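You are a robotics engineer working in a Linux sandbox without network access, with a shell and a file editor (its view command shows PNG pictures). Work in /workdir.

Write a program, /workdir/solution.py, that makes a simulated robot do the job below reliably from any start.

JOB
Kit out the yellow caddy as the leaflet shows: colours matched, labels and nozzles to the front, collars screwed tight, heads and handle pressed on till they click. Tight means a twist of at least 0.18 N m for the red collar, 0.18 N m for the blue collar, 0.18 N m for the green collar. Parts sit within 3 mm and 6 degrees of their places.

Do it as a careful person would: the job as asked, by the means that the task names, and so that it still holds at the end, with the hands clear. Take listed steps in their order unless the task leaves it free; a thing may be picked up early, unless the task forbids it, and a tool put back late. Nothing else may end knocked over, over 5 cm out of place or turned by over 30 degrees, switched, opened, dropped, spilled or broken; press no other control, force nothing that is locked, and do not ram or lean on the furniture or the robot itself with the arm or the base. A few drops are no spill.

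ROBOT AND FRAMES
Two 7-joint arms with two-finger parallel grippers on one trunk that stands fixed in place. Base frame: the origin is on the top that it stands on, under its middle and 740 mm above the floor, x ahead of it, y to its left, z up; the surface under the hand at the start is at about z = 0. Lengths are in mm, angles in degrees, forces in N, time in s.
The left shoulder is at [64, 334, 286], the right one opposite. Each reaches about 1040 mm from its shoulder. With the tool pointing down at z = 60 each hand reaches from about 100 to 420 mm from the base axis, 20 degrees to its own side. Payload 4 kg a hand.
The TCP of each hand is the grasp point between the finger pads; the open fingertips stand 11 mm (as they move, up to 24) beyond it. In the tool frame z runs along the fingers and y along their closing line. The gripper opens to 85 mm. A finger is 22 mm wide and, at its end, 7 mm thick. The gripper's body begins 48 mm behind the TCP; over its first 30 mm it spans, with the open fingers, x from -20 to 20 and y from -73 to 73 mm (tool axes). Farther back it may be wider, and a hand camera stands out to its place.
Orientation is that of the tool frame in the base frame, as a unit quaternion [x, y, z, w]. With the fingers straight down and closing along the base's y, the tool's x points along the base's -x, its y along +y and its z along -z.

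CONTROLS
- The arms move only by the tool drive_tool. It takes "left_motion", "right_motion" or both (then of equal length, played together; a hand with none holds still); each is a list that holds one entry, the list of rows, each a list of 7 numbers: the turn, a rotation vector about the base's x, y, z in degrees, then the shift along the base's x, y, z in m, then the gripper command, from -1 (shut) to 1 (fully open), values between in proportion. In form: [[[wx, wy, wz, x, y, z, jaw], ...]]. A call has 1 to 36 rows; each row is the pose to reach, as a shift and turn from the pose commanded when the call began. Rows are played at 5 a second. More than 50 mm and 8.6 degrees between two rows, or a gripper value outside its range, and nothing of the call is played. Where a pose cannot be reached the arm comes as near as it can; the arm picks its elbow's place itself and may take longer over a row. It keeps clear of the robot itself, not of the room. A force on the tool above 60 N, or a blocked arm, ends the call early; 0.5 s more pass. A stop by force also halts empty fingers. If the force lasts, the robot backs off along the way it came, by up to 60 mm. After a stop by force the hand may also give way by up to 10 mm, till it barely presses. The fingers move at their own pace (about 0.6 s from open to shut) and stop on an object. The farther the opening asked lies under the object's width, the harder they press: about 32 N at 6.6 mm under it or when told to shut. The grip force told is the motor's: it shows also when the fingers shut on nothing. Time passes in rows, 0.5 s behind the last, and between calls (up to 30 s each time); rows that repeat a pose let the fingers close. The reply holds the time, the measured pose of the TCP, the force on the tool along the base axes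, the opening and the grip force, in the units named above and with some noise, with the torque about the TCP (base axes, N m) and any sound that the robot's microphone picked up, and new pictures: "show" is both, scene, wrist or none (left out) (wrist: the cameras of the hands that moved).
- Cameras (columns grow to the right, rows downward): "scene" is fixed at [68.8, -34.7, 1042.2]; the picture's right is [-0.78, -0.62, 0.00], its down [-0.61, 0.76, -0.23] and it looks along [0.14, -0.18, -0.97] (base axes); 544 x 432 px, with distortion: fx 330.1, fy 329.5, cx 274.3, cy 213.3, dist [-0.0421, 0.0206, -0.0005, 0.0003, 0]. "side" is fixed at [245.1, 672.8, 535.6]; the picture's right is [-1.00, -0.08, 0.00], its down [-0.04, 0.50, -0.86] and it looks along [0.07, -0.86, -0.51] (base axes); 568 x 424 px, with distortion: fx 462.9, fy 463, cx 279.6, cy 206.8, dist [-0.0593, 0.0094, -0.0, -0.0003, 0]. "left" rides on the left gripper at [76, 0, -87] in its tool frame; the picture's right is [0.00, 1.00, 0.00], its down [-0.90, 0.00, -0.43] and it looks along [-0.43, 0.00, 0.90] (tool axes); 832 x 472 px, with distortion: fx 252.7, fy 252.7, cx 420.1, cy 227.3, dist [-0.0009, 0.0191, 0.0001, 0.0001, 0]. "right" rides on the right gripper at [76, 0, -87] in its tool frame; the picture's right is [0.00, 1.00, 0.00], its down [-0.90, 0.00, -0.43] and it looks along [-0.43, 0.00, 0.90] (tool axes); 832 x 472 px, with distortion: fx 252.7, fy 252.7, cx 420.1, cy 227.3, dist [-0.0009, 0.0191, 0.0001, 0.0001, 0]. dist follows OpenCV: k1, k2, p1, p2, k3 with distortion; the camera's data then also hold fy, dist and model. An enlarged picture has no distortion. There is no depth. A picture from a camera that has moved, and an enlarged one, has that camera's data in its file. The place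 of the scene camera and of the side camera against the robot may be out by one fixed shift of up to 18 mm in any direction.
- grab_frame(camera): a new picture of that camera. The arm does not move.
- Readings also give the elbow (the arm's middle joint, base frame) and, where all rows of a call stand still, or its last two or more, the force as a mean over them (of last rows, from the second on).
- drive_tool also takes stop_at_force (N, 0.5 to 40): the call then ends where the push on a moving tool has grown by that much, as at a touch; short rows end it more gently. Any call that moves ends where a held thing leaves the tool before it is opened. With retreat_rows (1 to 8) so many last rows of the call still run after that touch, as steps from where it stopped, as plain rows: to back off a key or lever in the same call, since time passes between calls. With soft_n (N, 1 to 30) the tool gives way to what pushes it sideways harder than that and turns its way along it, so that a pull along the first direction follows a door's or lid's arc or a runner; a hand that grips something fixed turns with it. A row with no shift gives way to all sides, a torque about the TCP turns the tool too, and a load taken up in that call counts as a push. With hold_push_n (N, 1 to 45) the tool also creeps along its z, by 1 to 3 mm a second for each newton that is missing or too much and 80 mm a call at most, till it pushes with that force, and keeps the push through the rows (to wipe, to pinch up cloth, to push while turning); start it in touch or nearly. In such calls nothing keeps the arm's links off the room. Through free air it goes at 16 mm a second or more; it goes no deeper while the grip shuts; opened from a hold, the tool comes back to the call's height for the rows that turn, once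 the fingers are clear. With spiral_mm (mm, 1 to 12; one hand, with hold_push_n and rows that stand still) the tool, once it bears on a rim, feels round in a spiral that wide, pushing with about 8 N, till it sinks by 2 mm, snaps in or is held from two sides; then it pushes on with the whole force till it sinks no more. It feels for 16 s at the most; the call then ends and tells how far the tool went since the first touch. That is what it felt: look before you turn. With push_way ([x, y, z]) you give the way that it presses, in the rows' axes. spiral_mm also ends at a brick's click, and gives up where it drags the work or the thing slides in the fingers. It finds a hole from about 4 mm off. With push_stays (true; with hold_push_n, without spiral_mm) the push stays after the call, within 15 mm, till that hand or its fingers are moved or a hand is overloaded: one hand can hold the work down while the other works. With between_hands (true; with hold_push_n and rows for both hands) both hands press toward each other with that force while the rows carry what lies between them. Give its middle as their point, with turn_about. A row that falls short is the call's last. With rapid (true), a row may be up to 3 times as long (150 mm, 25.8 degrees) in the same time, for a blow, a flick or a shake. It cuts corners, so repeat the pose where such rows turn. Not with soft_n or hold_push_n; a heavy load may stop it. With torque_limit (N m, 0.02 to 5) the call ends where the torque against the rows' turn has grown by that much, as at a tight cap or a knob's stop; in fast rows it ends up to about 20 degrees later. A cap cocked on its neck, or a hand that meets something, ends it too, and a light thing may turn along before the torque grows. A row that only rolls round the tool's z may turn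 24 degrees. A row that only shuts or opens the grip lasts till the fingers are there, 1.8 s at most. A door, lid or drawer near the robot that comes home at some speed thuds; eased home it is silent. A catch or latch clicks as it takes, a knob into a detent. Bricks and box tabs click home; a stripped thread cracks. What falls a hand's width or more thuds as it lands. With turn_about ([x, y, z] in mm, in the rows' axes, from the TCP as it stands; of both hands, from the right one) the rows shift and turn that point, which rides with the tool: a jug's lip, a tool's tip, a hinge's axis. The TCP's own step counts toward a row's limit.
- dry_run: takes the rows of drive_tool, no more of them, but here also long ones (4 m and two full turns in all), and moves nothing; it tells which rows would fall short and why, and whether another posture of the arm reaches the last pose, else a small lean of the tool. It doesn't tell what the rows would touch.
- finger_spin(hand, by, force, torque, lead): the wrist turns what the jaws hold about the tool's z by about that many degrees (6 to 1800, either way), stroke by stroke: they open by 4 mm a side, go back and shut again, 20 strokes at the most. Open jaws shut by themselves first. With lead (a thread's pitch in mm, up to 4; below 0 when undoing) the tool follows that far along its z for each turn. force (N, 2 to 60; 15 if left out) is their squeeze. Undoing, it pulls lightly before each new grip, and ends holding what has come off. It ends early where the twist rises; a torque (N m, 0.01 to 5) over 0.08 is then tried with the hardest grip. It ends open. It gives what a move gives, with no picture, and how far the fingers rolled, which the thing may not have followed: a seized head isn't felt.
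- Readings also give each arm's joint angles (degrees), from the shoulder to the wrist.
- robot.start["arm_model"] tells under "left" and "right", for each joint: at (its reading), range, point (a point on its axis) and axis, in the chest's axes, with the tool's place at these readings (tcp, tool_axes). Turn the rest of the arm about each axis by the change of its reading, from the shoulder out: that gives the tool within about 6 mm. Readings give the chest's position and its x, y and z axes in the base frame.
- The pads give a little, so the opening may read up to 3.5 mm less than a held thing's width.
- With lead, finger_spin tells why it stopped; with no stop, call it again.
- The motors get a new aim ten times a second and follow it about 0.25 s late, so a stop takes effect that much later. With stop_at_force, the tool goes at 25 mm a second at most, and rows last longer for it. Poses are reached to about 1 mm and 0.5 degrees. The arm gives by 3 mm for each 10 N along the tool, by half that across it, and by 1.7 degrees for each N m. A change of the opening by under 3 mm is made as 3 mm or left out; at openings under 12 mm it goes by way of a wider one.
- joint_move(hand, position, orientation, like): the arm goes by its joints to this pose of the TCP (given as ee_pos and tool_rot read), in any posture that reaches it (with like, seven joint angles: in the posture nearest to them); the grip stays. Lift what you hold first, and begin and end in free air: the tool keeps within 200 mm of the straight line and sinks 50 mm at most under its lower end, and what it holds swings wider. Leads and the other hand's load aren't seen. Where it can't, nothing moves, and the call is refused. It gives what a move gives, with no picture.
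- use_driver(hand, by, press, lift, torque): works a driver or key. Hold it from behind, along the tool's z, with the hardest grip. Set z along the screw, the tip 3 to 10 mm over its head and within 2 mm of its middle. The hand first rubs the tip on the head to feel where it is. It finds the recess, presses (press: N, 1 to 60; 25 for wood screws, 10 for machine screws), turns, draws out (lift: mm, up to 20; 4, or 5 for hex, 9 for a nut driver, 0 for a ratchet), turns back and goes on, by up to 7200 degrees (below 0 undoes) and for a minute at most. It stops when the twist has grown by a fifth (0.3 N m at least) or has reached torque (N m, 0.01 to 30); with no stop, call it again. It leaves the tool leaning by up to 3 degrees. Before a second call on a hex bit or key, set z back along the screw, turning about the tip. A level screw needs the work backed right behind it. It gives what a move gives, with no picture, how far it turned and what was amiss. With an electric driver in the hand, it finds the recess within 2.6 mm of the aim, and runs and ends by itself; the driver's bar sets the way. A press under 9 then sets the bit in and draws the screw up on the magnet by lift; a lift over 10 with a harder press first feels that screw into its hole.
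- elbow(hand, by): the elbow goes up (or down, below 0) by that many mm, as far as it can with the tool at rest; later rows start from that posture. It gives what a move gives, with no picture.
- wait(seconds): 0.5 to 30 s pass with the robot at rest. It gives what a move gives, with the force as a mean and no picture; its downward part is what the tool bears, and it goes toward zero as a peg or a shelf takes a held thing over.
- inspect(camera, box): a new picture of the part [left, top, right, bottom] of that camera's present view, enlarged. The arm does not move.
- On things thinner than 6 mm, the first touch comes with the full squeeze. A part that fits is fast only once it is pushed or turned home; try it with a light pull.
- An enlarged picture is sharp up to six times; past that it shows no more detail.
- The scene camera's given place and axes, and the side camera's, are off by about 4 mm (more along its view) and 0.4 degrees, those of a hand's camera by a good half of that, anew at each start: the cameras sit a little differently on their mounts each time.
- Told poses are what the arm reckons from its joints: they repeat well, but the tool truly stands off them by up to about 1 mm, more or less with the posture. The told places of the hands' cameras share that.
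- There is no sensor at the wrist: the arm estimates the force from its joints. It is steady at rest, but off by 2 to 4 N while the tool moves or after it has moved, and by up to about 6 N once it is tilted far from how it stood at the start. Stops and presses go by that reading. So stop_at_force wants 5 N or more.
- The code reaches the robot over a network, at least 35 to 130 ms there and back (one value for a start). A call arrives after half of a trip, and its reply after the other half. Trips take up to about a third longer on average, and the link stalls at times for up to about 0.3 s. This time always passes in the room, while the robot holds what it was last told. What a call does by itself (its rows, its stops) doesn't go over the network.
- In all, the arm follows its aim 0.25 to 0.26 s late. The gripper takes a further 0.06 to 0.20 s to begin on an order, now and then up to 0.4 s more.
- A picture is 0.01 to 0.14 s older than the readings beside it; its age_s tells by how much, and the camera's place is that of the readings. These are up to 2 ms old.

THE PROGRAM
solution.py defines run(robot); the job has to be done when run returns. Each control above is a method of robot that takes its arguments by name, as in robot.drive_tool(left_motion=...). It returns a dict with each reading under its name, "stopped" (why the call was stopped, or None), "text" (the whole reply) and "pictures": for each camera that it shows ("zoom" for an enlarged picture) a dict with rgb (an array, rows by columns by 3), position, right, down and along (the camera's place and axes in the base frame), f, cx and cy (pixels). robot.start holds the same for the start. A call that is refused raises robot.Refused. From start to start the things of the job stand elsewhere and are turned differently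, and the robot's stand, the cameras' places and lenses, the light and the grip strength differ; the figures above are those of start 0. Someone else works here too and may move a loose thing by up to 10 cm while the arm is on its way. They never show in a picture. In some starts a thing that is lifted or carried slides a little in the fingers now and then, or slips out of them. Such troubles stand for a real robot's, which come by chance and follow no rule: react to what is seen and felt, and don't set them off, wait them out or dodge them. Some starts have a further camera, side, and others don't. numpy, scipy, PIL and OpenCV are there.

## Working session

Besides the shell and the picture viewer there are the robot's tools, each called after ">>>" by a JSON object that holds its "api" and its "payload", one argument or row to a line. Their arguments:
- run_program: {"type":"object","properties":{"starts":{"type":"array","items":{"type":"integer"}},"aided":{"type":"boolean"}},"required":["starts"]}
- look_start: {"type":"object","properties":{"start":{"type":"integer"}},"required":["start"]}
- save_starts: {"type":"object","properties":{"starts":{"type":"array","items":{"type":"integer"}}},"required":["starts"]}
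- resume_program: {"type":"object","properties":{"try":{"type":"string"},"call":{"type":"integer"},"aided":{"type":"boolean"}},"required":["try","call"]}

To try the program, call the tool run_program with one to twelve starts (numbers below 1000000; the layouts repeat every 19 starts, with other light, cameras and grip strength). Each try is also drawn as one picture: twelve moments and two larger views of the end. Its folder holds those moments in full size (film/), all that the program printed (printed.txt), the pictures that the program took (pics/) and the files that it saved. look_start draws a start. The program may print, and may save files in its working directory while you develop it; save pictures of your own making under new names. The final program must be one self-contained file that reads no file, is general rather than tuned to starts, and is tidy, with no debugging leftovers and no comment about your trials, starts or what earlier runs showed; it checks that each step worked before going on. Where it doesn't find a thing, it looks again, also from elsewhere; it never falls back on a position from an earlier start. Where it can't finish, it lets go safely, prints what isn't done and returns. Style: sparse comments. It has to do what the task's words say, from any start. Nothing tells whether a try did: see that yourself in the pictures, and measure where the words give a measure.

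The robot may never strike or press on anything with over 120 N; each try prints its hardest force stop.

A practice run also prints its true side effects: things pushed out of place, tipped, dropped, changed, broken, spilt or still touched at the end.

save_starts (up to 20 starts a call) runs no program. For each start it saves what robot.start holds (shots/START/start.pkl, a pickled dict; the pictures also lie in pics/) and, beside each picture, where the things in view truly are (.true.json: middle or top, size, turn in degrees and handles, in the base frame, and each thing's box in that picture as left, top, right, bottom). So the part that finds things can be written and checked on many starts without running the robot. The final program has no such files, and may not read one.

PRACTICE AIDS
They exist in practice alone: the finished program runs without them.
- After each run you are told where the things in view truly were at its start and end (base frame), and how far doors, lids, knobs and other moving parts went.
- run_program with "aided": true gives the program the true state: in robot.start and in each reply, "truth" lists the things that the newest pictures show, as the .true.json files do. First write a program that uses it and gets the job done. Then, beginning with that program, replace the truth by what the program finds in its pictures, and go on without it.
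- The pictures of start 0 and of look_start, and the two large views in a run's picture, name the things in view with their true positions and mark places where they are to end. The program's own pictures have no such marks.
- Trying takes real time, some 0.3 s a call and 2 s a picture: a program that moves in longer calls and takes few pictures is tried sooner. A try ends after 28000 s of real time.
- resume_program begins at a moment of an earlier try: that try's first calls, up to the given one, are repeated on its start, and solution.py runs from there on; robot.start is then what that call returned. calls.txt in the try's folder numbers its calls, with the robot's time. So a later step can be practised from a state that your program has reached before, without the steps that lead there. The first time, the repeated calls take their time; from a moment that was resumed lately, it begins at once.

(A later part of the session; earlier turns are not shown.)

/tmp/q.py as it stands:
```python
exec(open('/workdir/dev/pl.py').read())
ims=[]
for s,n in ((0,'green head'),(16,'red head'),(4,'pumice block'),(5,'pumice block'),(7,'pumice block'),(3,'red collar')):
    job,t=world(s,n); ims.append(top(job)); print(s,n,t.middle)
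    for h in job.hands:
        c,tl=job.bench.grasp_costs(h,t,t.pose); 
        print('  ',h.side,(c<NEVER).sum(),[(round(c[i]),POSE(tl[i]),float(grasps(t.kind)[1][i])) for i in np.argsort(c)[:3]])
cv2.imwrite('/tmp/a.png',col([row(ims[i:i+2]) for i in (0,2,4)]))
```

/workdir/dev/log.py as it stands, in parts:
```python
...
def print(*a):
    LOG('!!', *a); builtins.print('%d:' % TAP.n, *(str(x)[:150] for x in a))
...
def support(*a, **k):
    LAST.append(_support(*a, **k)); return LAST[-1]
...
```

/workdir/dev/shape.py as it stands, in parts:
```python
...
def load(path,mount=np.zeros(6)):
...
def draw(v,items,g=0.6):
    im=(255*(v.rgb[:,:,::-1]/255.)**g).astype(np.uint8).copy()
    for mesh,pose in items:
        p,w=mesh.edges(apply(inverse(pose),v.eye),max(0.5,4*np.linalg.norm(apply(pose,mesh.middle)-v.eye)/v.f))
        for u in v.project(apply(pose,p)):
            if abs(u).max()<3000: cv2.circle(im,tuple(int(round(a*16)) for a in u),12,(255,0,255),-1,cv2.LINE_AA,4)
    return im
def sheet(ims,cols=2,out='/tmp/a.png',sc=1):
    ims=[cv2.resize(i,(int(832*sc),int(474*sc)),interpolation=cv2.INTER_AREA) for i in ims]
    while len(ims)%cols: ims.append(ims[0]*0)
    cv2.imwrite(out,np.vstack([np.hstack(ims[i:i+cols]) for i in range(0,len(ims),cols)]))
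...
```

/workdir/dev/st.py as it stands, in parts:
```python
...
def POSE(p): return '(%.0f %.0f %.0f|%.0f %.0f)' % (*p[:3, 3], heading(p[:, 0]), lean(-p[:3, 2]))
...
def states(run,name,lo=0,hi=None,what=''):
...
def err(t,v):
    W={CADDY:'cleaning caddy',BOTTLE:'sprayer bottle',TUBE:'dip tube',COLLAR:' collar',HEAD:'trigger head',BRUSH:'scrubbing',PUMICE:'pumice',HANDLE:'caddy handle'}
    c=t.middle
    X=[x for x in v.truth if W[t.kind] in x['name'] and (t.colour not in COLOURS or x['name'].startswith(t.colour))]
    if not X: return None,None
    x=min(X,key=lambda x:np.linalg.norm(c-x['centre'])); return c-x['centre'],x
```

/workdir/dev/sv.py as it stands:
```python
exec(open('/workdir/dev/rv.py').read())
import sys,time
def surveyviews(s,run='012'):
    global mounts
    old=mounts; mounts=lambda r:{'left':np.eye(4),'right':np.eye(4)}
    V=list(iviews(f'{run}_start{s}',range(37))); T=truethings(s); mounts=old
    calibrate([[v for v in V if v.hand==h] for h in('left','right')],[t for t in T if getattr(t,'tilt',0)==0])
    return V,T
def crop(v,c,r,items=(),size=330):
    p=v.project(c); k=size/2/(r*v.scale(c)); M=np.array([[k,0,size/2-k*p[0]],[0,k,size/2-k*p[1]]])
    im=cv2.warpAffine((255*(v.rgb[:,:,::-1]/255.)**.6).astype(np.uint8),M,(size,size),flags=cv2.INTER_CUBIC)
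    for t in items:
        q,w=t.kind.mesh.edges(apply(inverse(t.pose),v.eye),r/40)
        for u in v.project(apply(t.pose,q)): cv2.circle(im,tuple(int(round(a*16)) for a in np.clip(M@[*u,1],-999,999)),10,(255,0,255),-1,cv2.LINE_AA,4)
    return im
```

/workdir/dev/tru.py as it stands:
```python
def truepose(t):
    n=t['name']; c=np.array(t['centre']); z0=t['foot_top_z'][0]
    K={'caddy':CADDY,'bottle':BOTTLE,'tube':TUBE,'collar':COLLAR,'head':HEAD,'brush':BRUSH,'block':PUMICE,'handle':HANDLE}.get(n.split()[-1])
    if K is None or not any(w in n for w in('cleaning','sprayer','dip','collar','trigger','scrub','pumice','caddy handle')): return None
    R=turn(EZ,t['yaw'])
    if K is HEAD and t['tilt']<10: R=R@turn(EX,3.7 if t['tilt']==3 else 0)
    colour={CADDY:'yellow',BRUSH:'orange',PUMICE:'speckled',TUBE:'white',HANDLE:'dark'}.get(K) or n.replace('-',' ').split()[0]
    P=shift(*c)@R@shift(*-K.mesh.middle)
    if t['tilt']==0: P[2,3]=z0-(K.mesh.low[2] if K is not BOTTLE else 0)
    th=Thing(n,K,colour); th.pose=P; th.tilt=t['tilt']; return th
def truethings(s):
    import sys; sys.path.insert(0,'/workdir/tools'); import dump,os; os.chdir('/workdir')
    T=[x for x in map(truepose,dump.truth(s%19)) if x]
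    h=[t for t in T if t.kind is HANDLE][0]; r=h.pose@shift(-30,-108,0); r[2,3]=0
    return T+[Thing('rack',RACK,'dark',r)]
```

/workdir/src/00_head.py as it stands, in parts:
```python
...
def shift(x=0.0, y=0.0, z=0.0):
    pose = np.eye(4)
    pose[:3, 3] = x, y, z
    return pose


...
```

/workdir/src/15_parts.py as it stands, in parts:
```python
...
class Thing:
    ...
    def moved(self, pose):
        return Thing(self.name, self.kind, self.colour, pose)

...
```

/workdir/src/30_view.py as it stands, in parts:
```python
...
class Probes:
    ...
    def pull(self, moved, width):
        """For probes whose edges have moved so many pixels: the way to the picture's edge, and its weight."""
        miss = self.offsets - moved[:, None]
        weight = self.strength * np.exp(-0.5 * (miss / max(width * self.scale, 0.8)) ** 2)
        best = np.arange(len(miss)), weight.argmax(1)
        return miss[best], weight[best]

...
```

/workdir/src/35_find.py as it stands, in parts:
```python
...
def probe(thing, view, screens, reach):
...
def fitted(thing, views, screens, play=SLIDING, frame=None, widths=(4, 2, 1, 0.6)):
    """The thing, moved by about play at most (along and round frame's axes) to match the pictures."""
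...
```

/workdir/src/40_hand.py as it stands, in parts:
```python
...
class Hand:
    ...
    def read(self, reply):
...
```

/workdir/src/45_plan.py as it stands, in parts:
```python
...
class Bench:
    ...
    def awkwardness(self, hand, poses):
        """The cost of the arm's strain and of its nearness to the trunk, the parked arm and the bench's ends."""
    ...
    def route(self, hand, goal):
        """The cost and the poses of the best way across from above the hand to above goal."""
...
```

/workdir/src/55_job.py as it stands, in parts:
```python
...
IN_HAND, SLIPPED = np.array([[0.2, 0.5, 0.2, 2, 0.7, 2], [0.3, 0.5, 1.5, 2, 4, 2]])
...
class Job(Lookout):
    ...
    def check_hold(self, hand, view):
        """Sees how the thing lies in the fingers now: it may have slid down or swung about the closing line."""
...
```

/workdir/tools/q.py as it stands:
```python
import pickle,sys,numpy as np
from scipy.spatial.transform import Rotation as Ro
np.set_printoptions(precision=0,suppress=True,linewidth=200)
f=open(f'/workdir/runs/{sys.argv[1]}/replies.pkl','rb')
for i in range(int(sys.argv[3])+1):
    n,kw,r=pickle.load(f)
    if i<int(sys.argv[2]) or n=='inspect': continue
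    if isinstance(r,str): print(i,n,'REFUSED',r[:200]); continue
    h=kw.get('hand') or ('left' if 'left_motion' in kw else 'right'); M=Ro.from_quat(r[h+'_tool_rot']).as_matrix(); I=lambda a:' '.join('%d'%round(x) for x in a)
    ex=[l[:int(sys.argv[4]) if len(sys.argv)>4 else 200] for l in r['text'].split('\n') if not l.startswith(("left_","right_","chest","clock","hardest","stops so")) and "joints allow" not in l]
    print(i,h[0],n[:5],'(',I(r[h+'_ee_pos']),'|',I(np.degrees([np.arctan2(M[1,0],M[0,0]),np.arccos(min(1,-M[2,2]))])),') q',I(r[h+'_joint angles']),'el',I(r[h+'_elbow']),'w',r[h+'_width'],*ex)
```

```bash
cd /workdir && export OMP_NUM_THREADS=1 OPENBLAS_NUM_THREADS=1; python3 tools/q.py 015_start53 308 316 60; python3 tools/q.py 015_start53 344 360 60; cat dev/kin.py | head -60; python3 -c "
import pickle
s=pickle.load(open('shots/0/start.pkl','rb'));print(s['arm_model']['right'])"
```

```text
309 r drive ( 309 -426 280 | -3 4 ) q 29 -11 44 119 7 65 9 el -1 -372 700 w 85.2
311 r drive ( 308 -426 142 | -3 4 ) q 21 10 50 136 -16 35 38 el 134 -310 700 w 85.2
313 r drive ( 308 -427 142 | -3 4 ) q 21 10 50 136 -16 35 38 el 133 -311 700 w 40.4
314 r drive ( 308 -428 142 | -4 4 ) q 21 10 50 136 -16 35 38 el 135 -310 700 w 40.4
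315 r drive ( 313 -428 72 | -3 4 ) q 3 23 33 141 -42 21 64 el 226 -329 672 w 40.4
316 r drive ( 313 -428 73 | -3 4 ) q 3 23 33 141 -42 21 64 el 226 -329 672 w 24.0
344 r drive ( 248 41 246 | -1 26 ) q 81 16 -1 106 30 59 -99 el 84 -219 691 w 24.0
345 r drive ( 368 -286 257 | -3 28 ) q 52 -16 26 136 34 38 -52 el -4 -423 691 w 24.0
346 r drive ( 310 -428 227 | -4 29 ) q 50 -40 46 145 49 44 -39 el -108 -541 609 w 24.0 right hand out of reach, approached as far as the arm can: r
347 r elbow ( 310 -429 227 | -4 29 ) q -9 -19 24 145 -14 27 40 el -73 -316 685 w 24.0
348 r drive ( 311 -429 210 | -4 29 ) q -131 -33 -50 145 -60 68 111 el 208 -150 636 w 24.0 right hand out of reach, approached as far as the arm can: r
349 r drive ( 311 -429 210 | -4 29 ) q -131 -33 -50 145 -60 68 111 el 208 -150 636 w 36.0 heard: thud
350 r drive ( 277 -427 271 | -4 29 ) q -124 -36 -30 138 -46 82 106 el 195 -120 625 w 36.0
351 r elbow ( 277 -427 271 | -4 29 ) q -79 -26 -14 138 -37 58 80 el 19 -149 663 w 36.0
352 r drive ( 308 -399 521 | -15 25 ) q -85 -27 -22 88 -30 101 40 el 38 -137 659 w 36.0
353 r elbow ( 308 -399 522 | -15 25 ) q -58 -24 -14 88 -19 94 24 el -35 -190 671 w 36.0
354 r drive ( 309 -236 280 | -77 16 ) q -87 -49 -66 109 -28 88 -51 el 35 -11 559 w 36.0
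355 r elbow ( 309 -236 280 | -77 16 ) q -89 -10 -112 109 5 75 -102 el 45 -250 699 w 36.0
356 r drive ( 309 -236 280 | -77 16 ) q -89 -10 -112 109 5 75 -102 el 45 -250 699 w 85.2
358 r drive ( 310 -236 92 | -77 17 ) q -111 -33 -128 128 -16 40 -85 el 129 -107 637 w 85.2
359 r elbow ( 310 -236 93 | -77 17 ) q -132 -26 -158 128 8 37 -111 el 170 -182 665 w 85.2
def rot(axis, deg):
    return Rot.from_rotvec(np.asarray(axis, float) * np.radians(deg)).as_matrix()
EX,EY,EZ=np.eye(3)
def wrap(a): return (a+180.)%360-180
def dn(yaw,tilt=0.): return rot(EZ,yaw)@np.diag([1.,-1,-1])@rot(EY,tilt)
def ik(h,p,R,q3=0.):
    sg=-1 if h=='left' else 1
    S=np.array([60,-330*sg,285.9]); L1,L2,L3=420.8,314.3,309.5
    W=np.asarray(p)-L3*R[:,2]-S
    c=(W@W-L1*L1-L2*L2)/(2*L1*L2)
    if abs(c)>1: return None
    q4=np.arccos(c); v=rot(EZ,q3)@[L2*np.sin(q4),0,L1+L2*c]
    m=np.hypot(v[0],v[2])
    if abs(W[2])>m: return None
    q2=np.arccos(W[2]/m)-np.arctan2(v[0],v[2])
    u=rot(EY,np.degrees(q2))@v
    q1=np.arctan2(W[1],W[0])-np.arctan2(u[1],u[0])
    q1,q2,q4=np.degrees([q1,q2,q4])
    M=(rot(EZ,q1)@rot(EY,q2)@rot(EZ,q3)@rot(EY,q4)).T@R@np.diag([-1.,-1,1])
    q5,q6,q7=Rot.from_matrix(M).as_euler('ZYZ',degrees=True)
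    return wrap(np.array([sg*q1,q2,-sg*q3,q4,-sg*q5,q6,-sg*q7]))
def jm(s,h,p,R,q3=0.):
    q=ik(h,p,R,q3)
    try:
        s.last=s.r.joint_move(hand=h,position=[float(v) for v in p],orientation=Rot.from_matrix(R).as_quat().tolist(),like=q.tolist())
    except s.r.Refused as e: print('REFUSED',p,q.round(),e); return
    s.say(h)
X.jm=jm
def mv(s,h,p=None,R=None,**kw):
    r=s.go(h,p,None if R is None else Rot.from_matrix(R),**kw)
    if 0: print('   q',s.last[h+'_joint angles'],'planar',np.round(ik(h,s.pose(h)[0],R)), 'rerr',(s.pose(h)[1]*Rot.from_matrix(R).inv()).as_rotvec(degrees=True).round(2))
    return r
X.mv=mv
def T(x,name):
    return [t for t in x.last.get('truth',[]) if name in t['name']]
def tr(x,*names):
    r=x.r.grab_frame(camera='side')
    for t in r['truth']:
        if any(n in t['name'] for n in names): print('    TRUE',t['name'],t['centre'],t['yaw'],t['tilt'],t['foot_top_z'])
    return r['truth']
def frame(t): return lambda p: rot(EZ,t['yaw'])@np.array(p,float)+[*t['centre'][:2],0]
{'at': [22.8, 11.98, 57.04, 86.41, -10.06, 87.03, -145.8], 'range': [[-175.0, 175.0], [-126.0, 126.0], [-175.0, 175.0], [2.0, 145.0], [-175.0, 175.0], [-117.0, 117.0], [-175.0, 175.0]], 'point': [[60.0, -330.0, -128.3], [62.1, -335.0, 0.0], [104.8, -323.9, 205.8], [148.6, -301.8, 410.5], [324.2, -413.5, 398.7], [411.9, -472.8, 393.2], [412.0, -472.6, 225.8]], 'axis': [[0.0, 0.0, 1.0], [-0.3876, 0.9218, 0.0], [-0.1914, -0.0805, -0.9782], [0.5458, 0.8196, -0.1742], [-0.8262, 0.5611, 0.0515], [0.5618, 0.8273, 0.0002], [-0.0004, 0.0, 1.0]], 'slides': [False, False, False, False, False, False, False], 'tcp': [412.1, -472.6, 83.7], 'tool_axes': [[-1.0, -0.0002, -0.0004], [-0.0002, 1.0, 0.0], [0.0004, 0.0, -1.0]]}
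```

```bash
cd /workdir && export OMP_NUM_THREADS=1 OPENBLAS_NUM_THREADS=1; cat dev/shape.py | cut -c1-200 | head -50; cat > /tmp/t.py <<'E'
exec(open('/workdir/dev/st.py').read())
ims=[]
for run,n in (('015_start53',320),('014_start0',428)):
  for job,(h,v),n in states(run,'check_hold',n):
    t=h.held; t0=t.moved(v.tool@h.hold); job.check_hold(h,v)
    t1=fitted(t0,[v],[],IN_HAND,v.tool@shift(z=10),(2,1.2,.7,.4))
    for x in (t1,t):
        p=probe(x,v,[],2); w=p.pull(np.zeros(len(p.points)),.9)[1]
        print(run,len(w),w.mean(),support(x,[v],[]),err(x,v)[0])
        ims.append(draw(v,[x]))
sheet(ims,2)
E
python3 /tmp/t.py
```

```text
import pickle,glob
for f in sorted(glob.glob('/workdir/src/*.py'))+['/workdir/dev/tru.py']: exec(compile(open(f).read(),f,'exec'))
np.set_printoptions(precision=2,suppress=True,linewidth=150)
def load(path,mount=np.zeros(6)):
    import re
    p=pickle.load(open(path+'.pkl','rb')); s=int(re.search(r'start(\d+)',path).group(1))
    if len(p)>2:
        r=p[2]; h=min(('left','right'),key=lambda h:np.linalg.norm(p[0]['position']-r[h+'_ee_pos'])); w=r[h+'_width']; tool=toolpose(r,h)
    else:
        h='left'; w=85; tool=shift(*p[0]['position']); tool[:3,:3]=np.transpose([p[0][k] for k in('right','down','along')]); tool=tool@inverse(LENS)
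    cast=colour_cast(pickle.load(open(f'/workdir/shots/{s}/start.pkl','rb'))['pictures'][h]['rgb'])
    v=View(p[0],tool,w,nudged(np.eye(4),mount),cast); v.hand=h; v.truth=p[1]; v.name=path.split('/')[-1]; return v
def draw(v,items,g=0.6):
    im=(255*(v.rgb[:,:,::-1]/255.)**g).astype(np.uint8).copy()
    for mesh,pose in items:
        p,w=mesh.edges(apply(inverse(pose),v.eye),max(0.5,4*np.linalg.norm(apply(pose,mesh.middle)-v.eye)/v.f))
        for u in v.project(apply(pose,p)):
            if abs(u).max()<3000: cv2.circle(im,tuple(int(round(a*16)) for a in u),12,(255,0,255),-1,cv2.LINE_AA,4)
    return im
def sheet(ims,cols=2,out='/tmp/a.png',sc=1):
    ims=[cv2.resize(i,(int(832*sc),int(474*sc)),interpolation=cv2.INTER_AREA) for i in ims]
    while len(ims)%cols: ims.append(ims[0]*0)
    cv2.imwrite(out,np.vstack([np.hstack(ims[i:i+cols]) for i in range(0,len(ims),cols)]))
def shapefit(jobs,P,free,mount,fitmount=False,widths=(2,1.5,1,0.7,0.5,0.4,0.3),prior=3.):
    """jobs: list of (views, make(P)->(mesh,pose))"""
    P=dict(P); mount=np.array(mount,float)
    for wd in widths:
        rows=[]
        for views,make in jobs:
            mesh,pose=make(P); alts=[make({**P,k:P[k]+0.05}) for k in free]
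            for v in views:
                v.pose=v.told@nudged(np.eye(4),mount) if not hasattr(v,'fixed') else v.pose
                eye=apply(inverse(pose),v.eye); n,t=mesh.marks(eye,max(0.7,mesh.radius/60))
                pts=lambda m:m.ends[n,0]+t[:,None]*(m.ends[n,1]-m.ends[n,0])
                ok=~mesh.hides(eye,pts(mesh))&v.shows(apply(pose,pts(mesh)))
                if ok.sum()<5: continue
                n,t=n[ok],t[ok]; X=apply(pose,pts(mesh))
                pr=Probes(v,X,unit(mesh.ends[n,1]-mesh.ends[n,0])@pose[:3,:3].T,3*wd)
                J=np.stack([np.einsum('ij,ij->i',apply(po,pts(m))-X,pr.slope)/0.05 for m,po in alts],1)
                Jc=-pr.jacobian(v.pose)*fitmount*(not hasattr(v,'fixed'))
                rows.append((pr,np.c_[J,Jc]))
        d=np.zeros(len(free)+6); L=np.r_[np.full(len(free),1/prior**2),np.full(3,1/4.),np.full(3,1/0.06)]*10
        for it in range(8):
            H=np.diag(L); g=-L*(d+np.r_[np.zeros(len(free)),mount*fitmount]); sc=[]
            for pr,J in rows:
                r,w=pr.pull(J@d,wd); H=H+J.T@(J*w[:,None]); g=g+J.T@(w*r); sc.append((w.mean(),np.sqrt((w*r*r).sum()/w.sum())))
            d+=np.linalg.solve(H,g)
        for k,x in zip(free,d): P[k]+=x
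        mount+=d[-6:]
    print('score',np.array(sc).T,'mount',mount); print({k:round(float(P[k]),2) for k in free})
015_start53 29 0.7872492165416854 0.5853904430694584 [-0.29  0.43 -0.37]Traceback (most recent call last):
  File "/tmp/t.py", line 10, in <module>
    ims.append(draw(v,[x]))
               ~~~~^^^^^^^
  File "<string>", line 15, in draw
TypeError: cannot unpack non-iterable Thing object
```

```bash
cd /workdir && export OMP_NUM_THREADS=1 OPENBLAS_NUM_THREADS=1; python3 - <<'E'
s=open('dev/shape.py').read()
s=s.replace("    for mesh,pose in items:\n","    for mesh,pose in [(x.kind.mesh,x.pose) if hasattr(x,'kind') else x for x in items]:\n",1)
open('dev/shape.py','w').write(s)
E
python3 /tmp/t.py
```

```text
015_start53 29 0.7872492165416854 0.5853904430694584 [-0.29  0.43 -0.37]
015_start53 31 0.9577785535588426 0.7241740283005884 [-6.32  0.65  6.2 ]
014_start0 116 0.6704639987776978 0.6172525703032773 [0.23 0.31 1.84]
014_start0 105 0.8090015160017829 0.7386535580885843 [6.23 0.52 6.58]
```

View /tmp/a.png

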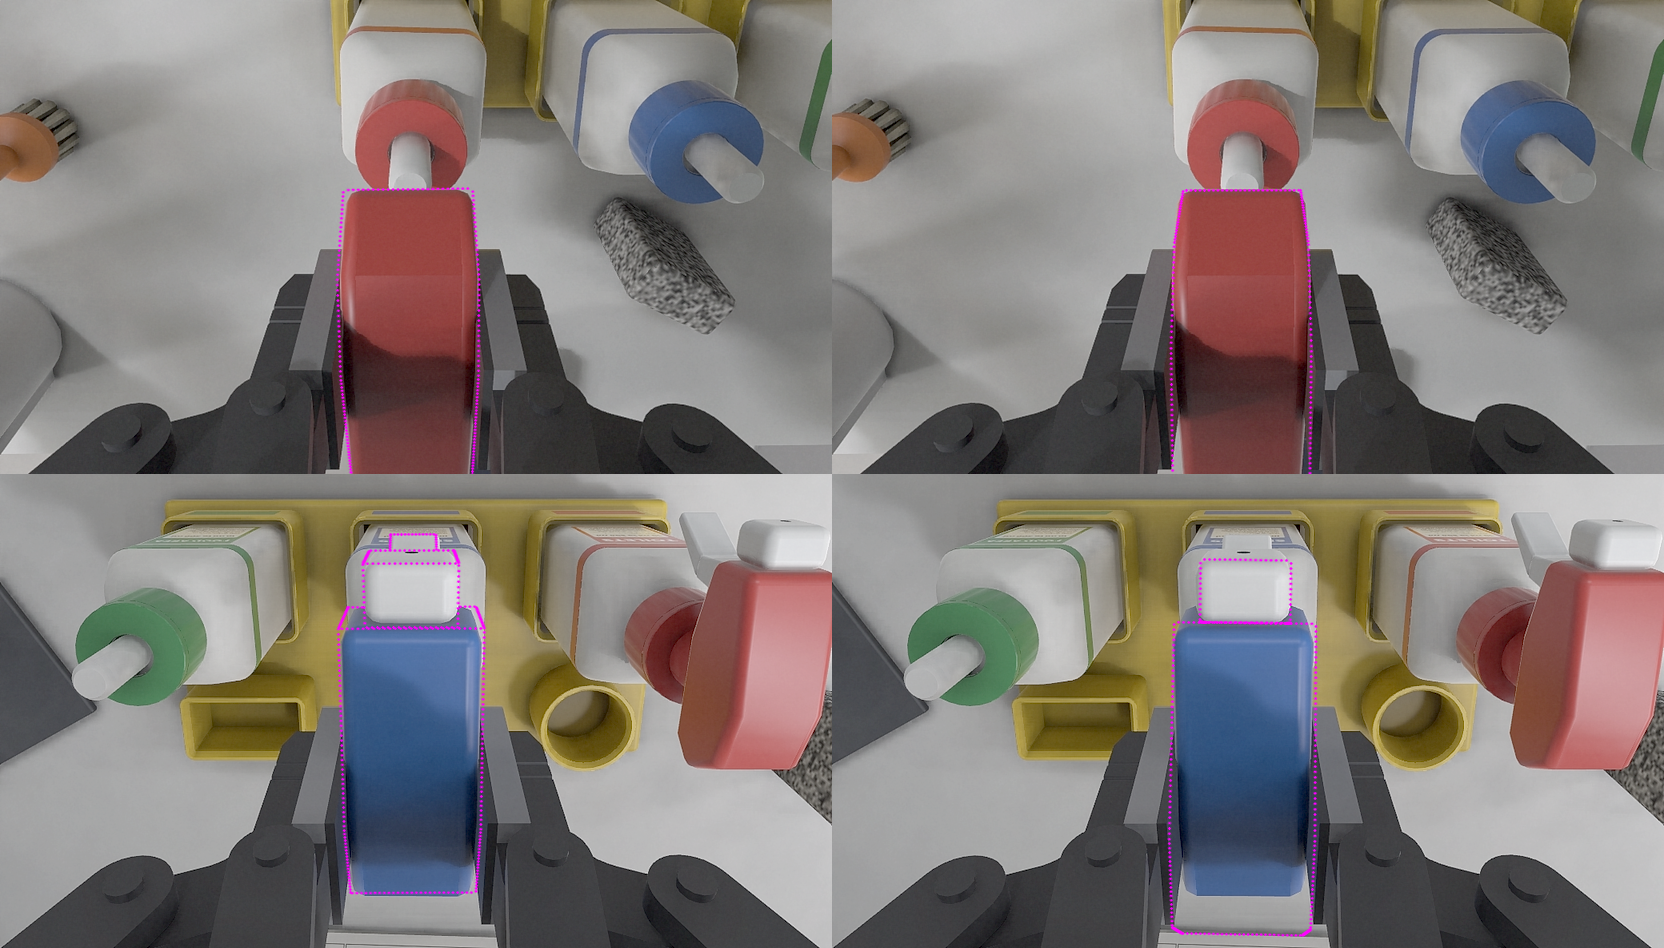

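```bash
cd /workdir && export OMP_NUM_THREADS=1 OPENBLAS_NUM_THREADS=1; cat src/10_mesh.py; python3 - <<'E'
import re,glob
import numpy as np
for f in sorted(glob.glob('runs/01[345]*/log.txt')):
    for l in open(f):
        if 'slipped' in l or 'left the tool' in l: print(f[5:17],l[:200].strip())
        if 'check_hold' in l:
            v=[np.array(x.split(),float) for x in re.findall(r'\[([^\]]*)\]',l)]
            if len(v)==3 and (np.abs(v[2][:3]).max()>2 or np.abs(v[2][3:]).max()>3 or np.abs(v[1]).max()>2.5): print(f[5:17],re.sub(' +',' ',l)[:200].strip())
E
```

```text
# ---------------------------------------------------------------- shapes

def ring(hx, hy, r, z, n=6):
    """A rounded rectangle at height z."""
    a = (np.arange(4 * n) + 0.5) * np.pi / (2 * n)
    c, s = np.cos(a), np.sin(a)
    reach = r / np.sqrt(c[0]) if n > 1 else r / c[0]
    return np.c_[np.sign(c) * (hx - r) + reach * c, np.sign(s) * (hy - r) + reach * s, np.full(4 * n, z)]


def lathe(*profile, n=6):
    return np.array([ring(r, r, r, z, n) for r, z in profile])


def capped(rings):
    rings = np.asarray(rings, float)
    ends = [r.mean(0) + 1e-4 * (r - r.mean(0)) for r in (rings[0], rings[-1])]
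    return np.array([ends[0], *rings, ends[1]])


def block(hx, hy, z0, z1, r=0.1, n=1):
    return capped([ring(hx, hy, r, z0, n), ring(hx, hy, r, z1, n)])


def slab(outline, half):
    """An outline in the y-z plane, drawn out along x."""
    y, z = np.transpose(outline).astype(float)
    if np.sum(y * np.roll(z, -1) - z * np.roll(y, -1)) < 0:
        y, z = y[::-1], z[::-1]
    return capped([np.c_[np.full(len(y), x), y, z] for x in (-half, half)])


class Mesh:
    """Surfaces lofted through stacks of rings, with the edges that a camera can see on them."""

    def __init__(self, *lofts, lines=()):
        quads, ends, sides = [], [], []
        for rings in lofts:
            after = np.roll(rings, -1, 1)
            faces = np.stack([rings[:-1], after[:-1], after[1:], rings[1:]], 2)
            number = sum(map(len, quads)) + np.arange(faces[..., 0, 0].size).reshape(faces.shape[:2])
            padded = np.vstack([number[:1], number, number[-1:]])
            quads.append(faces.reshape(-1, 4, 3))
            ends += [np.stack([rings, after], 2), np.stack([rings[:-1], rings[1:]], 2)]
            sides += [np.stack([padded[:-1], padded[1:]], 2), np.stack([np.roll(number, 1, 1), number], 2)]
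        self.quads = np.vstack(quads)
        self.ends = np.vstack([e.reshape(-1, 2, 3) for e in ends])
        self.sides = np.vstack([s.reshape(-1, 2) for s in sides])
        cross = np.cross(self.quads[:, 2] - self.quads[:, 0], self.quads[:, 3] - self.quads[:, 1])
        self.normals, self.areas = unit(cross), np.linalg.norm(cross, axis=1) / 2
        self.sharp = (np.einsum("ij,ij->i", *self.normals[self.sides.T]) < 0.62) | np.equal(*self.sides.T)
        for z in lines:
            self.sharp |= np.abs(self.ends[:, :, 2] - z).max(1) < 0.01
        self.corners = self.quads.reshape(-1, 3)
        self.low, self.high = self.corners.min(0), self.corners.max(0)
        self.middle = (self.low + self.high) / 2
        self.radius = np.linalg.norm(self.corners - self.middle, axis=1).max()

    def hides(self, eye, points, slack=1.0):
        """Which of the points lie behind this mesh, seen from eye (all in the mesh's frame)."""
        quads = self.quads - eye
        depth = np.einsum("ij,ij->i", self.normals, quads[:, 0])
        front = (depth < 0) & (self.areas > 0.3)
        quads, rays = quads[front], points - eye
        walls = unit(np.cross(quads, np.roll(quads, -1, 1))).astype(np.float32)
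        ways = unit(rays).astype(np.float32)
        inside = np.ones((len(points), len(quads)), bool)
        for k in range(4):
            inside &= ways @ walls[:, k].T <= 1e-7
        i, j = np.nonzero(inside)
        hit = depth[front][j] / np.minimum(np.einsum("ij,ij->i", ways[i], self.normals[front][j]), -1e-6)
        hidden = np.zeros(len(points), bool)
        hidden[i[hit < np.linalg.norm(rays[i], axis=1) - slack]] = True
        return hidden

    def marks(self, eye, spacing):
        """Edge numbers and fractions of points along the outlines and creases that face eye."""
        front = (np.einsum("ij,ij->i", self.normals, self.quads[:, 0] - eye) < 0)[self.sides]
        shown = np.nonzero((front[:, 0] != front[:, 1]) | (self.sharp & front.any(1)))[0]
        run = np.r_[0, np.cumsum(np.linalg.norm(np.diff(self.ends[shown], axis=1)[:, 0], axis=1))]
        along = np.arange(spacing / 2, run[-1], spacing)
        k = np.searchsorted(run, along) - 1
        return shown[k], (along - run[k]) / (run[k + 1] - run[k])

    def edges(self, eye, spacing):
        number, part = self.marks(eye, spacing)
        a, b = self.ends[number, 0], self.ends[number, 1]
        points = a + part[:, None] * (b - a)
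        seen = ~self.hides(eye, points)
        return points[seen], unit(b - a)[seen]
014_start0/l 125 217 check_hold red dip tube at [248.2 37.2 266.7] yaw -13 lean 0.3 ERR [0.2 2.2 7.7] -0.0 (tilt 0) sup 0.75 [ 2.9 -0. -7.7 -0.1 -0.1 0. ]
014_start0/l 143 253 check_hold blue dip tube at [248.6 -54.2 269.8] yaw 32 lean 1.1 ERR [-2.4 3.8 10.8] -0.0 (tilt 0) sup 0.81 [ 5.4 0.1 -10.5 -0.2 -1. 0. ]
014_start0/l 161 288 check_hold green dip tube at [ 254.3 -147.3 265.3] yaw 167 lean 0.2 ERR [0.3 1.7 6.3] -0.0 (tilt 0) sup 0.79 [ 2. 0.1 -6.2 -0.2 -0.1 -0. ]
014_start0/l 164 289 check_hold green dip tube at [ 254.2 -148.6 261.7] yaw 167 lean 0.5 ERR [1.2 2.4 8.7] -0.0 (tilt 0) sup 0.82 [ 1.4 -0.1 -1.9 -0. -0.4 0. ]
014_start0/l 186 320 check_hold blue dip tube at [251.7 -55.5 260.7] yaw -178 lean 0.4 ERR [-0.3 4.5 12.7] -0.0 (tilt 1) sup 0.74 [ 1.7 0.1 -2. -0.3 -0.2 -0. ]
014_start0/l 192 331 check_hold blue dip tube at [250.6 -56.6 260.6] yaw -178 lean 0.4 ERR [-0.4 5.4 14.6] -0.0 (tilt 1) sup 0.74 [ 0.7 -0. -1. 0. -0.1 0. ]
014_start0/l 201 365 check_hold blue dip tube at [243.8 -57.3 247. ] yaw 92 lean 0.2 ERR [-0.2 0.7 1. ] -0.0 (tilt 0) sup 0.74 [-6.7 -0.1 12. 0.4 -0.1 0. ]
014_start0/l 226 398 check_hold green dip tube at [ 255.3 -150.3 262.6] yaw -103 lean 0.3 ERR [ 2.3 -0.3 7.6] -0.0 (tilt 0) sup 0.64 [ 1.3 0.1 -4.2 0.1 -0.2 0. ]
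014_start0/l 352 830 check_hold blue head at [240.8 -61.4 221.9] yaw -88 lean 1.2 ERR [-0.2 -4.4 1.9] -0.3 (tilt 5) sup 0.63 [ 2.8 -0.2 -2. -0.3 0.9 0.5]
014_start0/l 358 834 check_hold blue head at [241.5 -56.7 222. ] yaw -88 lean 0.7 ERR [-0.5 -3.7 2. ] -0.1 (tilt 5) sup 0.67 [-0.2 -0.3 0.4 -0.3 0.2 0.5]
014_start0/l 366 857 check_hold blue head at [241.1 -57.1 221.7] yaw -88 lean 0.7 ERR [ 0.1 -3.1 1.7] -0.3 (tilt 4) sup 0.70 [-0. -0.2 0.1 -0.3 -0.1 0.4]
014_start0/l 374 884 check_hold blue head at [ 222. -353.9 98.5] yaw -60 lean 3.6 ERR [ 1. -2.9 1.5] -1.2 (tilt 1) sup 0.72 [-1. -0.3 1.1 -0.6 2.5 0.7]
014_start0/l 392 915 check_hold red head at [235.7 35. 219.6] yaw -88 lean 2.2 ERR [-2.3 0. -1.4] -0.1 (tilt 1) sup 0.78 [-1.8 0.2 2.1 0. -2. -0.1]
014_start0/l 428 972 check_hold blue head at [242.8 -57.8 219.9] yaw -88 lean 5.5 ERR [ 2.8 0.2 -0.1] -0.1 (tilt 1) sup 0.69 [-1.4 0. 1. 0. -5.3 0.1]
014_start0/l 459 1024 check_hold green head at [137.9 116.4 30.2] yaw 43 lean 89.1 ERR [-2.1 -2.6 -5.8] -77.1 (tilt 90) sup 0.55 [-4.5 1.5 8.5 0.2 0.7 -0.6]
014_start0/l 461 1025 check_hold green head at [142.1 121.9 47.8] yaw -159 lean 91.7 ERR [ 0.1 -1.1 1.8] 77.1 (tilt 90) sup 0.54 [ 3.4 -0.7 -6.6 0.2 -1.8 -0.5]
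014_start0/l 568 1160 check_hold green head at [139.3 124. 43.5] yaw -173 lean 90.8 ERR [ 4.3 1. 13.5] 155.9 (tilt 55) sup 0.37 [ 0. -0. 0. 0. -0. 0.]
014_start15/ 294 674 check_hold red head at [242.6 40.4 219.4] yaw -91 lean 2.9 ERR [-2.4 -0.6 -2.6] -0.0 (tilt 1) sup 0.80 [-1.9 0.2 2.4 0. -3.1 -0.1]
014_start3/l 91 154 check_hold blue bottle at [280.9 -82.6 142.9] yaw -89 lean 1.2 ERR [-0.1 0.4 2.9] 0.1 (tilt 1) sup 0.82 [-0.2 0.1 -1.6 -0.3 -0.9 0.3]
014_start3/l 137 226 check_hold green dip tube at [ 282.9 -171.3 266.2] yaw -29 lean 0.1 ERR [1.9 2.7 8.2] -0.0 (tilt 0) sup 0.82 [ 2.4 0.1 -7.3 -0.1 -0.3 0. ]
014_start3/l 174 290 check_hold green dip tube at [ 283.8 -173.2 262. ] yaw -73 lean 1.0 ERR [ 3.8 1.8 11. ] -0.0 (tilt 0) sup 0.77 [ 2.4 0.1 -3.8 0.1 -1.2 -0. ]
014_start3/l 181 304 check_hold green dip tube at [ 283.6 -173.8 261.4] yaw -29 lean 1.1 ERR [ 2.6 5.2 14.4] -0.0 (tilt 0) sup 0.83 [ 1.5 -0.1 -3.2 -0.4 -1.1 -0. ]
014_start3/l 190 338 check_hold green dip tube at [ 282.9 -172.4 260.8] yaw 91 lean 1.4 ERR [-6.1 0.6 14.8] -0.0 (tilt 0) sup 0.84 [ 0.6 -0. -1.2 -0.2 -1.5 0. ]
014_start3/l 199 369 check_hold green dip tube at [ 283.2 -172.9 267.5] yaw 91 lean 1.0 ERR [-4.8 0.1 15.5] -0.0 (tilt 3) sup 0.80 [ 0.4 -0. -0.8 -0.1 0.9 -0. ]
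014_start3/l 221 410 check_hold green dip tube at [ 283.1 -168.7 245.3] yaw 152 lean 0.6 ERR [0.1 0.3 1.3] -0.0 (tilt 0) sup 0.75 [-3.9 0.1 14.8 -0.2 -0.6 -0. ]
014_start3/l 267 506 check_hold green collar at [242.8 260. 75.7] yaw 75 lean 13.9 ERR [-3.2 1. -6.3] -0.0 (tilt 63) sup 0.60 [ 2.8 0.1 7.4 -0. 13.8 0. ]
014_start3/l 269 509 check_hold green collar at [241.3 259.6 85.2] yaw 60 lean 1.4 ERR [-3.7 2.6 -3.8] -0.0 (tilt 77) sup 0.63 [ 0.5 0. -1.4 0. 1.3 -0. ]
015_start38/ 104 184 check_hold red bottle at [246.4 34.9 134.1] yaw -88 lean 0.3 ERR [-0.6 -0.1 1.1] 0.0 (tilt 1) sup 0.86 [ 0.8 0. 7. -0.1 0.1 -0.1]
015_start38/ 150 257 check_hold blue dip tube at [248.6 -57.1 255.7] yaw 47 lean 0.1 ERR [-0.4 -0.1 0.7] 0.0 (tilt 0) sup 0.82 [ 0.6 -0.1 3.3 -0.1 -0.1 -0. ]
015_start38/ 298 728 check_hold blue head at [237.7 -54.8 212. ] yaw -100 lean 8.1 ERR [-1.3 0.2 -0. ] -9.6 (tilt 17) sup 0.61 [ 4.5 -0.5 9.2 -0.5 -3.8 13.2]
015_start38/ 336 789 check_hold red head at [236.5 36.1 220.4] yaw -89 lean 2.6 ERR [-1.5 0.1 -0.6] 0.4 (tilt 3) sup 0.79 [-0.1 0.1 1.8 -0. 3.2 -0.1]
015_start38/ 379 867 check_hold green head at [ 416.6 -258. 40.6] yaw 162 lean 91.6 ERR [-0.4 1. 1.6] -5.0 (tilt 92) sup 0.69 [ 0.7 0. 0.4 -10.2 1.6 1.2]
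015_start38/ 470  1040  . drive_tool {} right [159.3, 132.0, 181.0] F [0.7, -0.6, -0.8] w 5.7 ['heard: thud', 'stopped in row 8 (right hand): the held thing left the tool; the commanded pose is now the measured o
015_start38/ 470  1040  !! Setback: the right hand fell short (stopped in row 8 (right hand): the held thing left the tool; the commanded pose is now the measured one)
015_start38/ 471  1047  !! Setback: the green head slipped out
015_start38/ 505 1109 check_hold green head at [ 417.8 -260.9 40.8] yaw -1 lean 91.0 ERR [-0.2 0.1 0.8] -60.4 (tilt 93) sup 0.77 [-1.2 0.5 -0.9 1. -0.7 4.6]
015_start41/ 210 392 check_hold blue collar at [279.7 -83.2 220.7] yaw -118 lean 5.3 ERR [-0.3 -1.2 -0.3] -0.0 (tilt 6) sup 0.90 [0.3 0.6 0.3 5. 0.6 2.1]
015_start41/ 300   742   . drive_tool {} right [262.5, -357.6, 122.4] F [0.2, -1.1, -1.0] w 0.0 ['stopped in row 4 (right hand): the held thing left the tool; the commanded pose is now the measured one']
015_start41/ 300   742  !! Setback: the green head slipped out
015_start43/ 111 175 check_hold red bottle at [274. 81. 136.7] yaw 89 lean 0.1 ERR [-0. -0. 1.7] 0.5 (tilt 0) sup 0.88 [ 0. 0. 4.9 0.1 0.1 -0.2]
015_start53/ 71   122   . drive_tool {} left [366.3, 73.6, 272.9] F [-0.1, 0.0, 0.9] w 0.0 ['heard: thud', 'stopped in row 9 (left hand): the held thing left the tool; the commanded pose is now the measured one'
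015_start53/ 71   122  !! Setback: the green bottle slipped out
015_start53/ 83 142 check_hold blue bottle at [252.7 -51.8 136.6] yaw -91 lean 0.1 ERR [-0.3 0.2 0.6] -0.2 (tilt 0) sup 0.87 [-0.2 -0. 4.8 -0.1 0.1 0.1]
015_start53/ 143 223 check_hold red dip tube at [253.4 40.4 258.4] yaw -77 lean 0.6 ERR [-0.6 0.4 4.4] -0.0 (tilt 0) sup 0.70 [ 0.1 0. 0. -0. 0.6 -0. ]
015_start53/ 292 685 check_hold green head at [ 240.9 -143.9 218.8] yaw -90 lean 4.6 ERR [-0.1 0.1 -0.2] 0.9 (tilt 4) sup 0.71 [-0. -0. 2.3 0.2 4.5 -0.8]
015_start53/ 320 725 check_hold red head at [237.7 40.7 228.2] yaw -91 lean 25.7 ERR [-6.3 0.7 6.2] -0.0 (tilt 1) sup 0.72 [ -0. -0. -1.1 0.3 -25.7 -0. ]
015_start53/ 323 727 check_hold red head at [243.1 40.3 222.1] yaw -91 lean 0.2 ERR [-7.9 0.3 3.1] -0.1 (tilt 25) sup 0.68 [ 0. -0. -0. 0.1 0. -0. ]
015_start53/ 329 731 check_hold red head at [243.3 40.2 221.8] yaw -91 lean 0.1 ERR [-8.7 0.2 3.8] -0.1 (tilt 25) sup 0.68 [ 0. -0. -0. 0. 0. -0.]
015_start53/ 337 754 check_hold red head at [242.6 40.6 222.4] yaw -91 lean 0.1 ERR [-8.4 0.6 3.4] -0.3 (tilt 25) sup 0.68 [ 0. -0. 0. 0. 0. 0.]
```

```bash
cd /workdir && export OMP_NUM_THREADS=1 OPENBLAS_NUM_THREADS=1; python3 tools/q.py 015_start53 384 388 200; grep -h -o "the arm would [a-z ]*\|joint [0-9] at its end\|leant[^']*" runs/01[345]*/log.txt | sort | uniq -c | sort -rn | head; cat > /tmp/t.py <<'E'
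exec(open('/workdir/dev/st.py').read())
for job,(h,g),n in states('015_start53','route',384,386):
    c,P=job.bench.route(h,g); print(n,h.side,c,[POSE(p) for p in P[::3]], POSE(job.right.pose))
    print(job.bench.awkwardness(h,P[::3]).round())
E
python3 /tmp/t.py; grep -h "would meet" runs/01[345]*/log.txt | cut -c1-220 | awk '{k=$7 $8; if(!(substr($7,1,3) in s)){s[substr($7,1,3)]=1; print}}' | head
```

```text
385 r drive ( 370 -330 419 | 0 10 ) q -139 -11 -124 78 -7 104 14 el 117 -261 697 w 85.2
386 l drive ( 299 -53 347 | 35 14 ) q 36 11 -21 89 -2 68 -91 el 128 287 699 w 85.2
387 l drive ( 278 -294 383 | 52 22 ) q 46 52 -86 49 69 92 -152 el 294 102 551 w 85.2 left hand out of reach, approached as far as the arm can: row 8 (row 8: the arm would meet the other arm; short by 11.0 mm and 1.0 degrees)
388 l elbow ( 278 -294 383 | 52 23 ) q 46 52 -86 50 69 92 -153 el 295 103 551 w 85.2 left hand out of reach, approached as far as the arm can: row 1
     14 the arm would meet the other arm
      6 joint 6 at its end
      3 joint 4 at its end
      2 the arm would meet the robot
      1 leant on something, up to 53 N
384 right 21.533177331389055 ['(302 -428 280|87 3)', '(310 -416 298|76 2)', '(319 -403 315|65 0)', '(327 -391 333|54 2)', '(336 -379 350|43 3)', '(344 -367 368|33 5)', '(353 -354 385|22 7)', '(361 -342 403|11 8)', '(370 -330 420|-0 10)'] (302 -428 280|87 3)
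[0. 0. 0. 0. 0. 0. 0. 0. 0.]
385 left 64.53430605136477 ['(340 420 420|0 10)', '(331 313 402|8 8)', '(322 206 385|16 8)', '(312 99 367|24 10)', '(303 -8 350|32 13)', '(294 -115 372|40 16)', '(285 -222 415|47 20)', '(276 -329 357|55 24)', '(266 -436 280|62 28)'] (370 -330 419|-0 10)
[ 0.  0.  0.  0.  0.  0. 18. 35. 10.]
 181   322    . drive_tool {} left [169.4, -364.7, 282.8] F [0.1, 0.3, -0.2] w 85.3 ['left hand out of reach, approached as far as the arm can: row 12 (row 12: the arm would meet the other arm; short by 14.0 mm and 0.0 d
 227   419   . drive_tool {} right [249.1, -56.6, 169.6] F [-1.0, -1.2, 0.0] w 35.9 ["right hand out of reach, approached as far as the arm can: row 17 (row 17: the arm would meet the robot's body; short by 0.0 mm and 8.
 387   870    . drive_tool {} left [278.2, -294.2, 383.3] F [-0.5, 1.2, -0.1] w 85.2 ['left hand out of reach, approached as far as the arm can: row 8 (row 8: the arm would meet the other arm; short by 11.0 mm and 1.0 de
```

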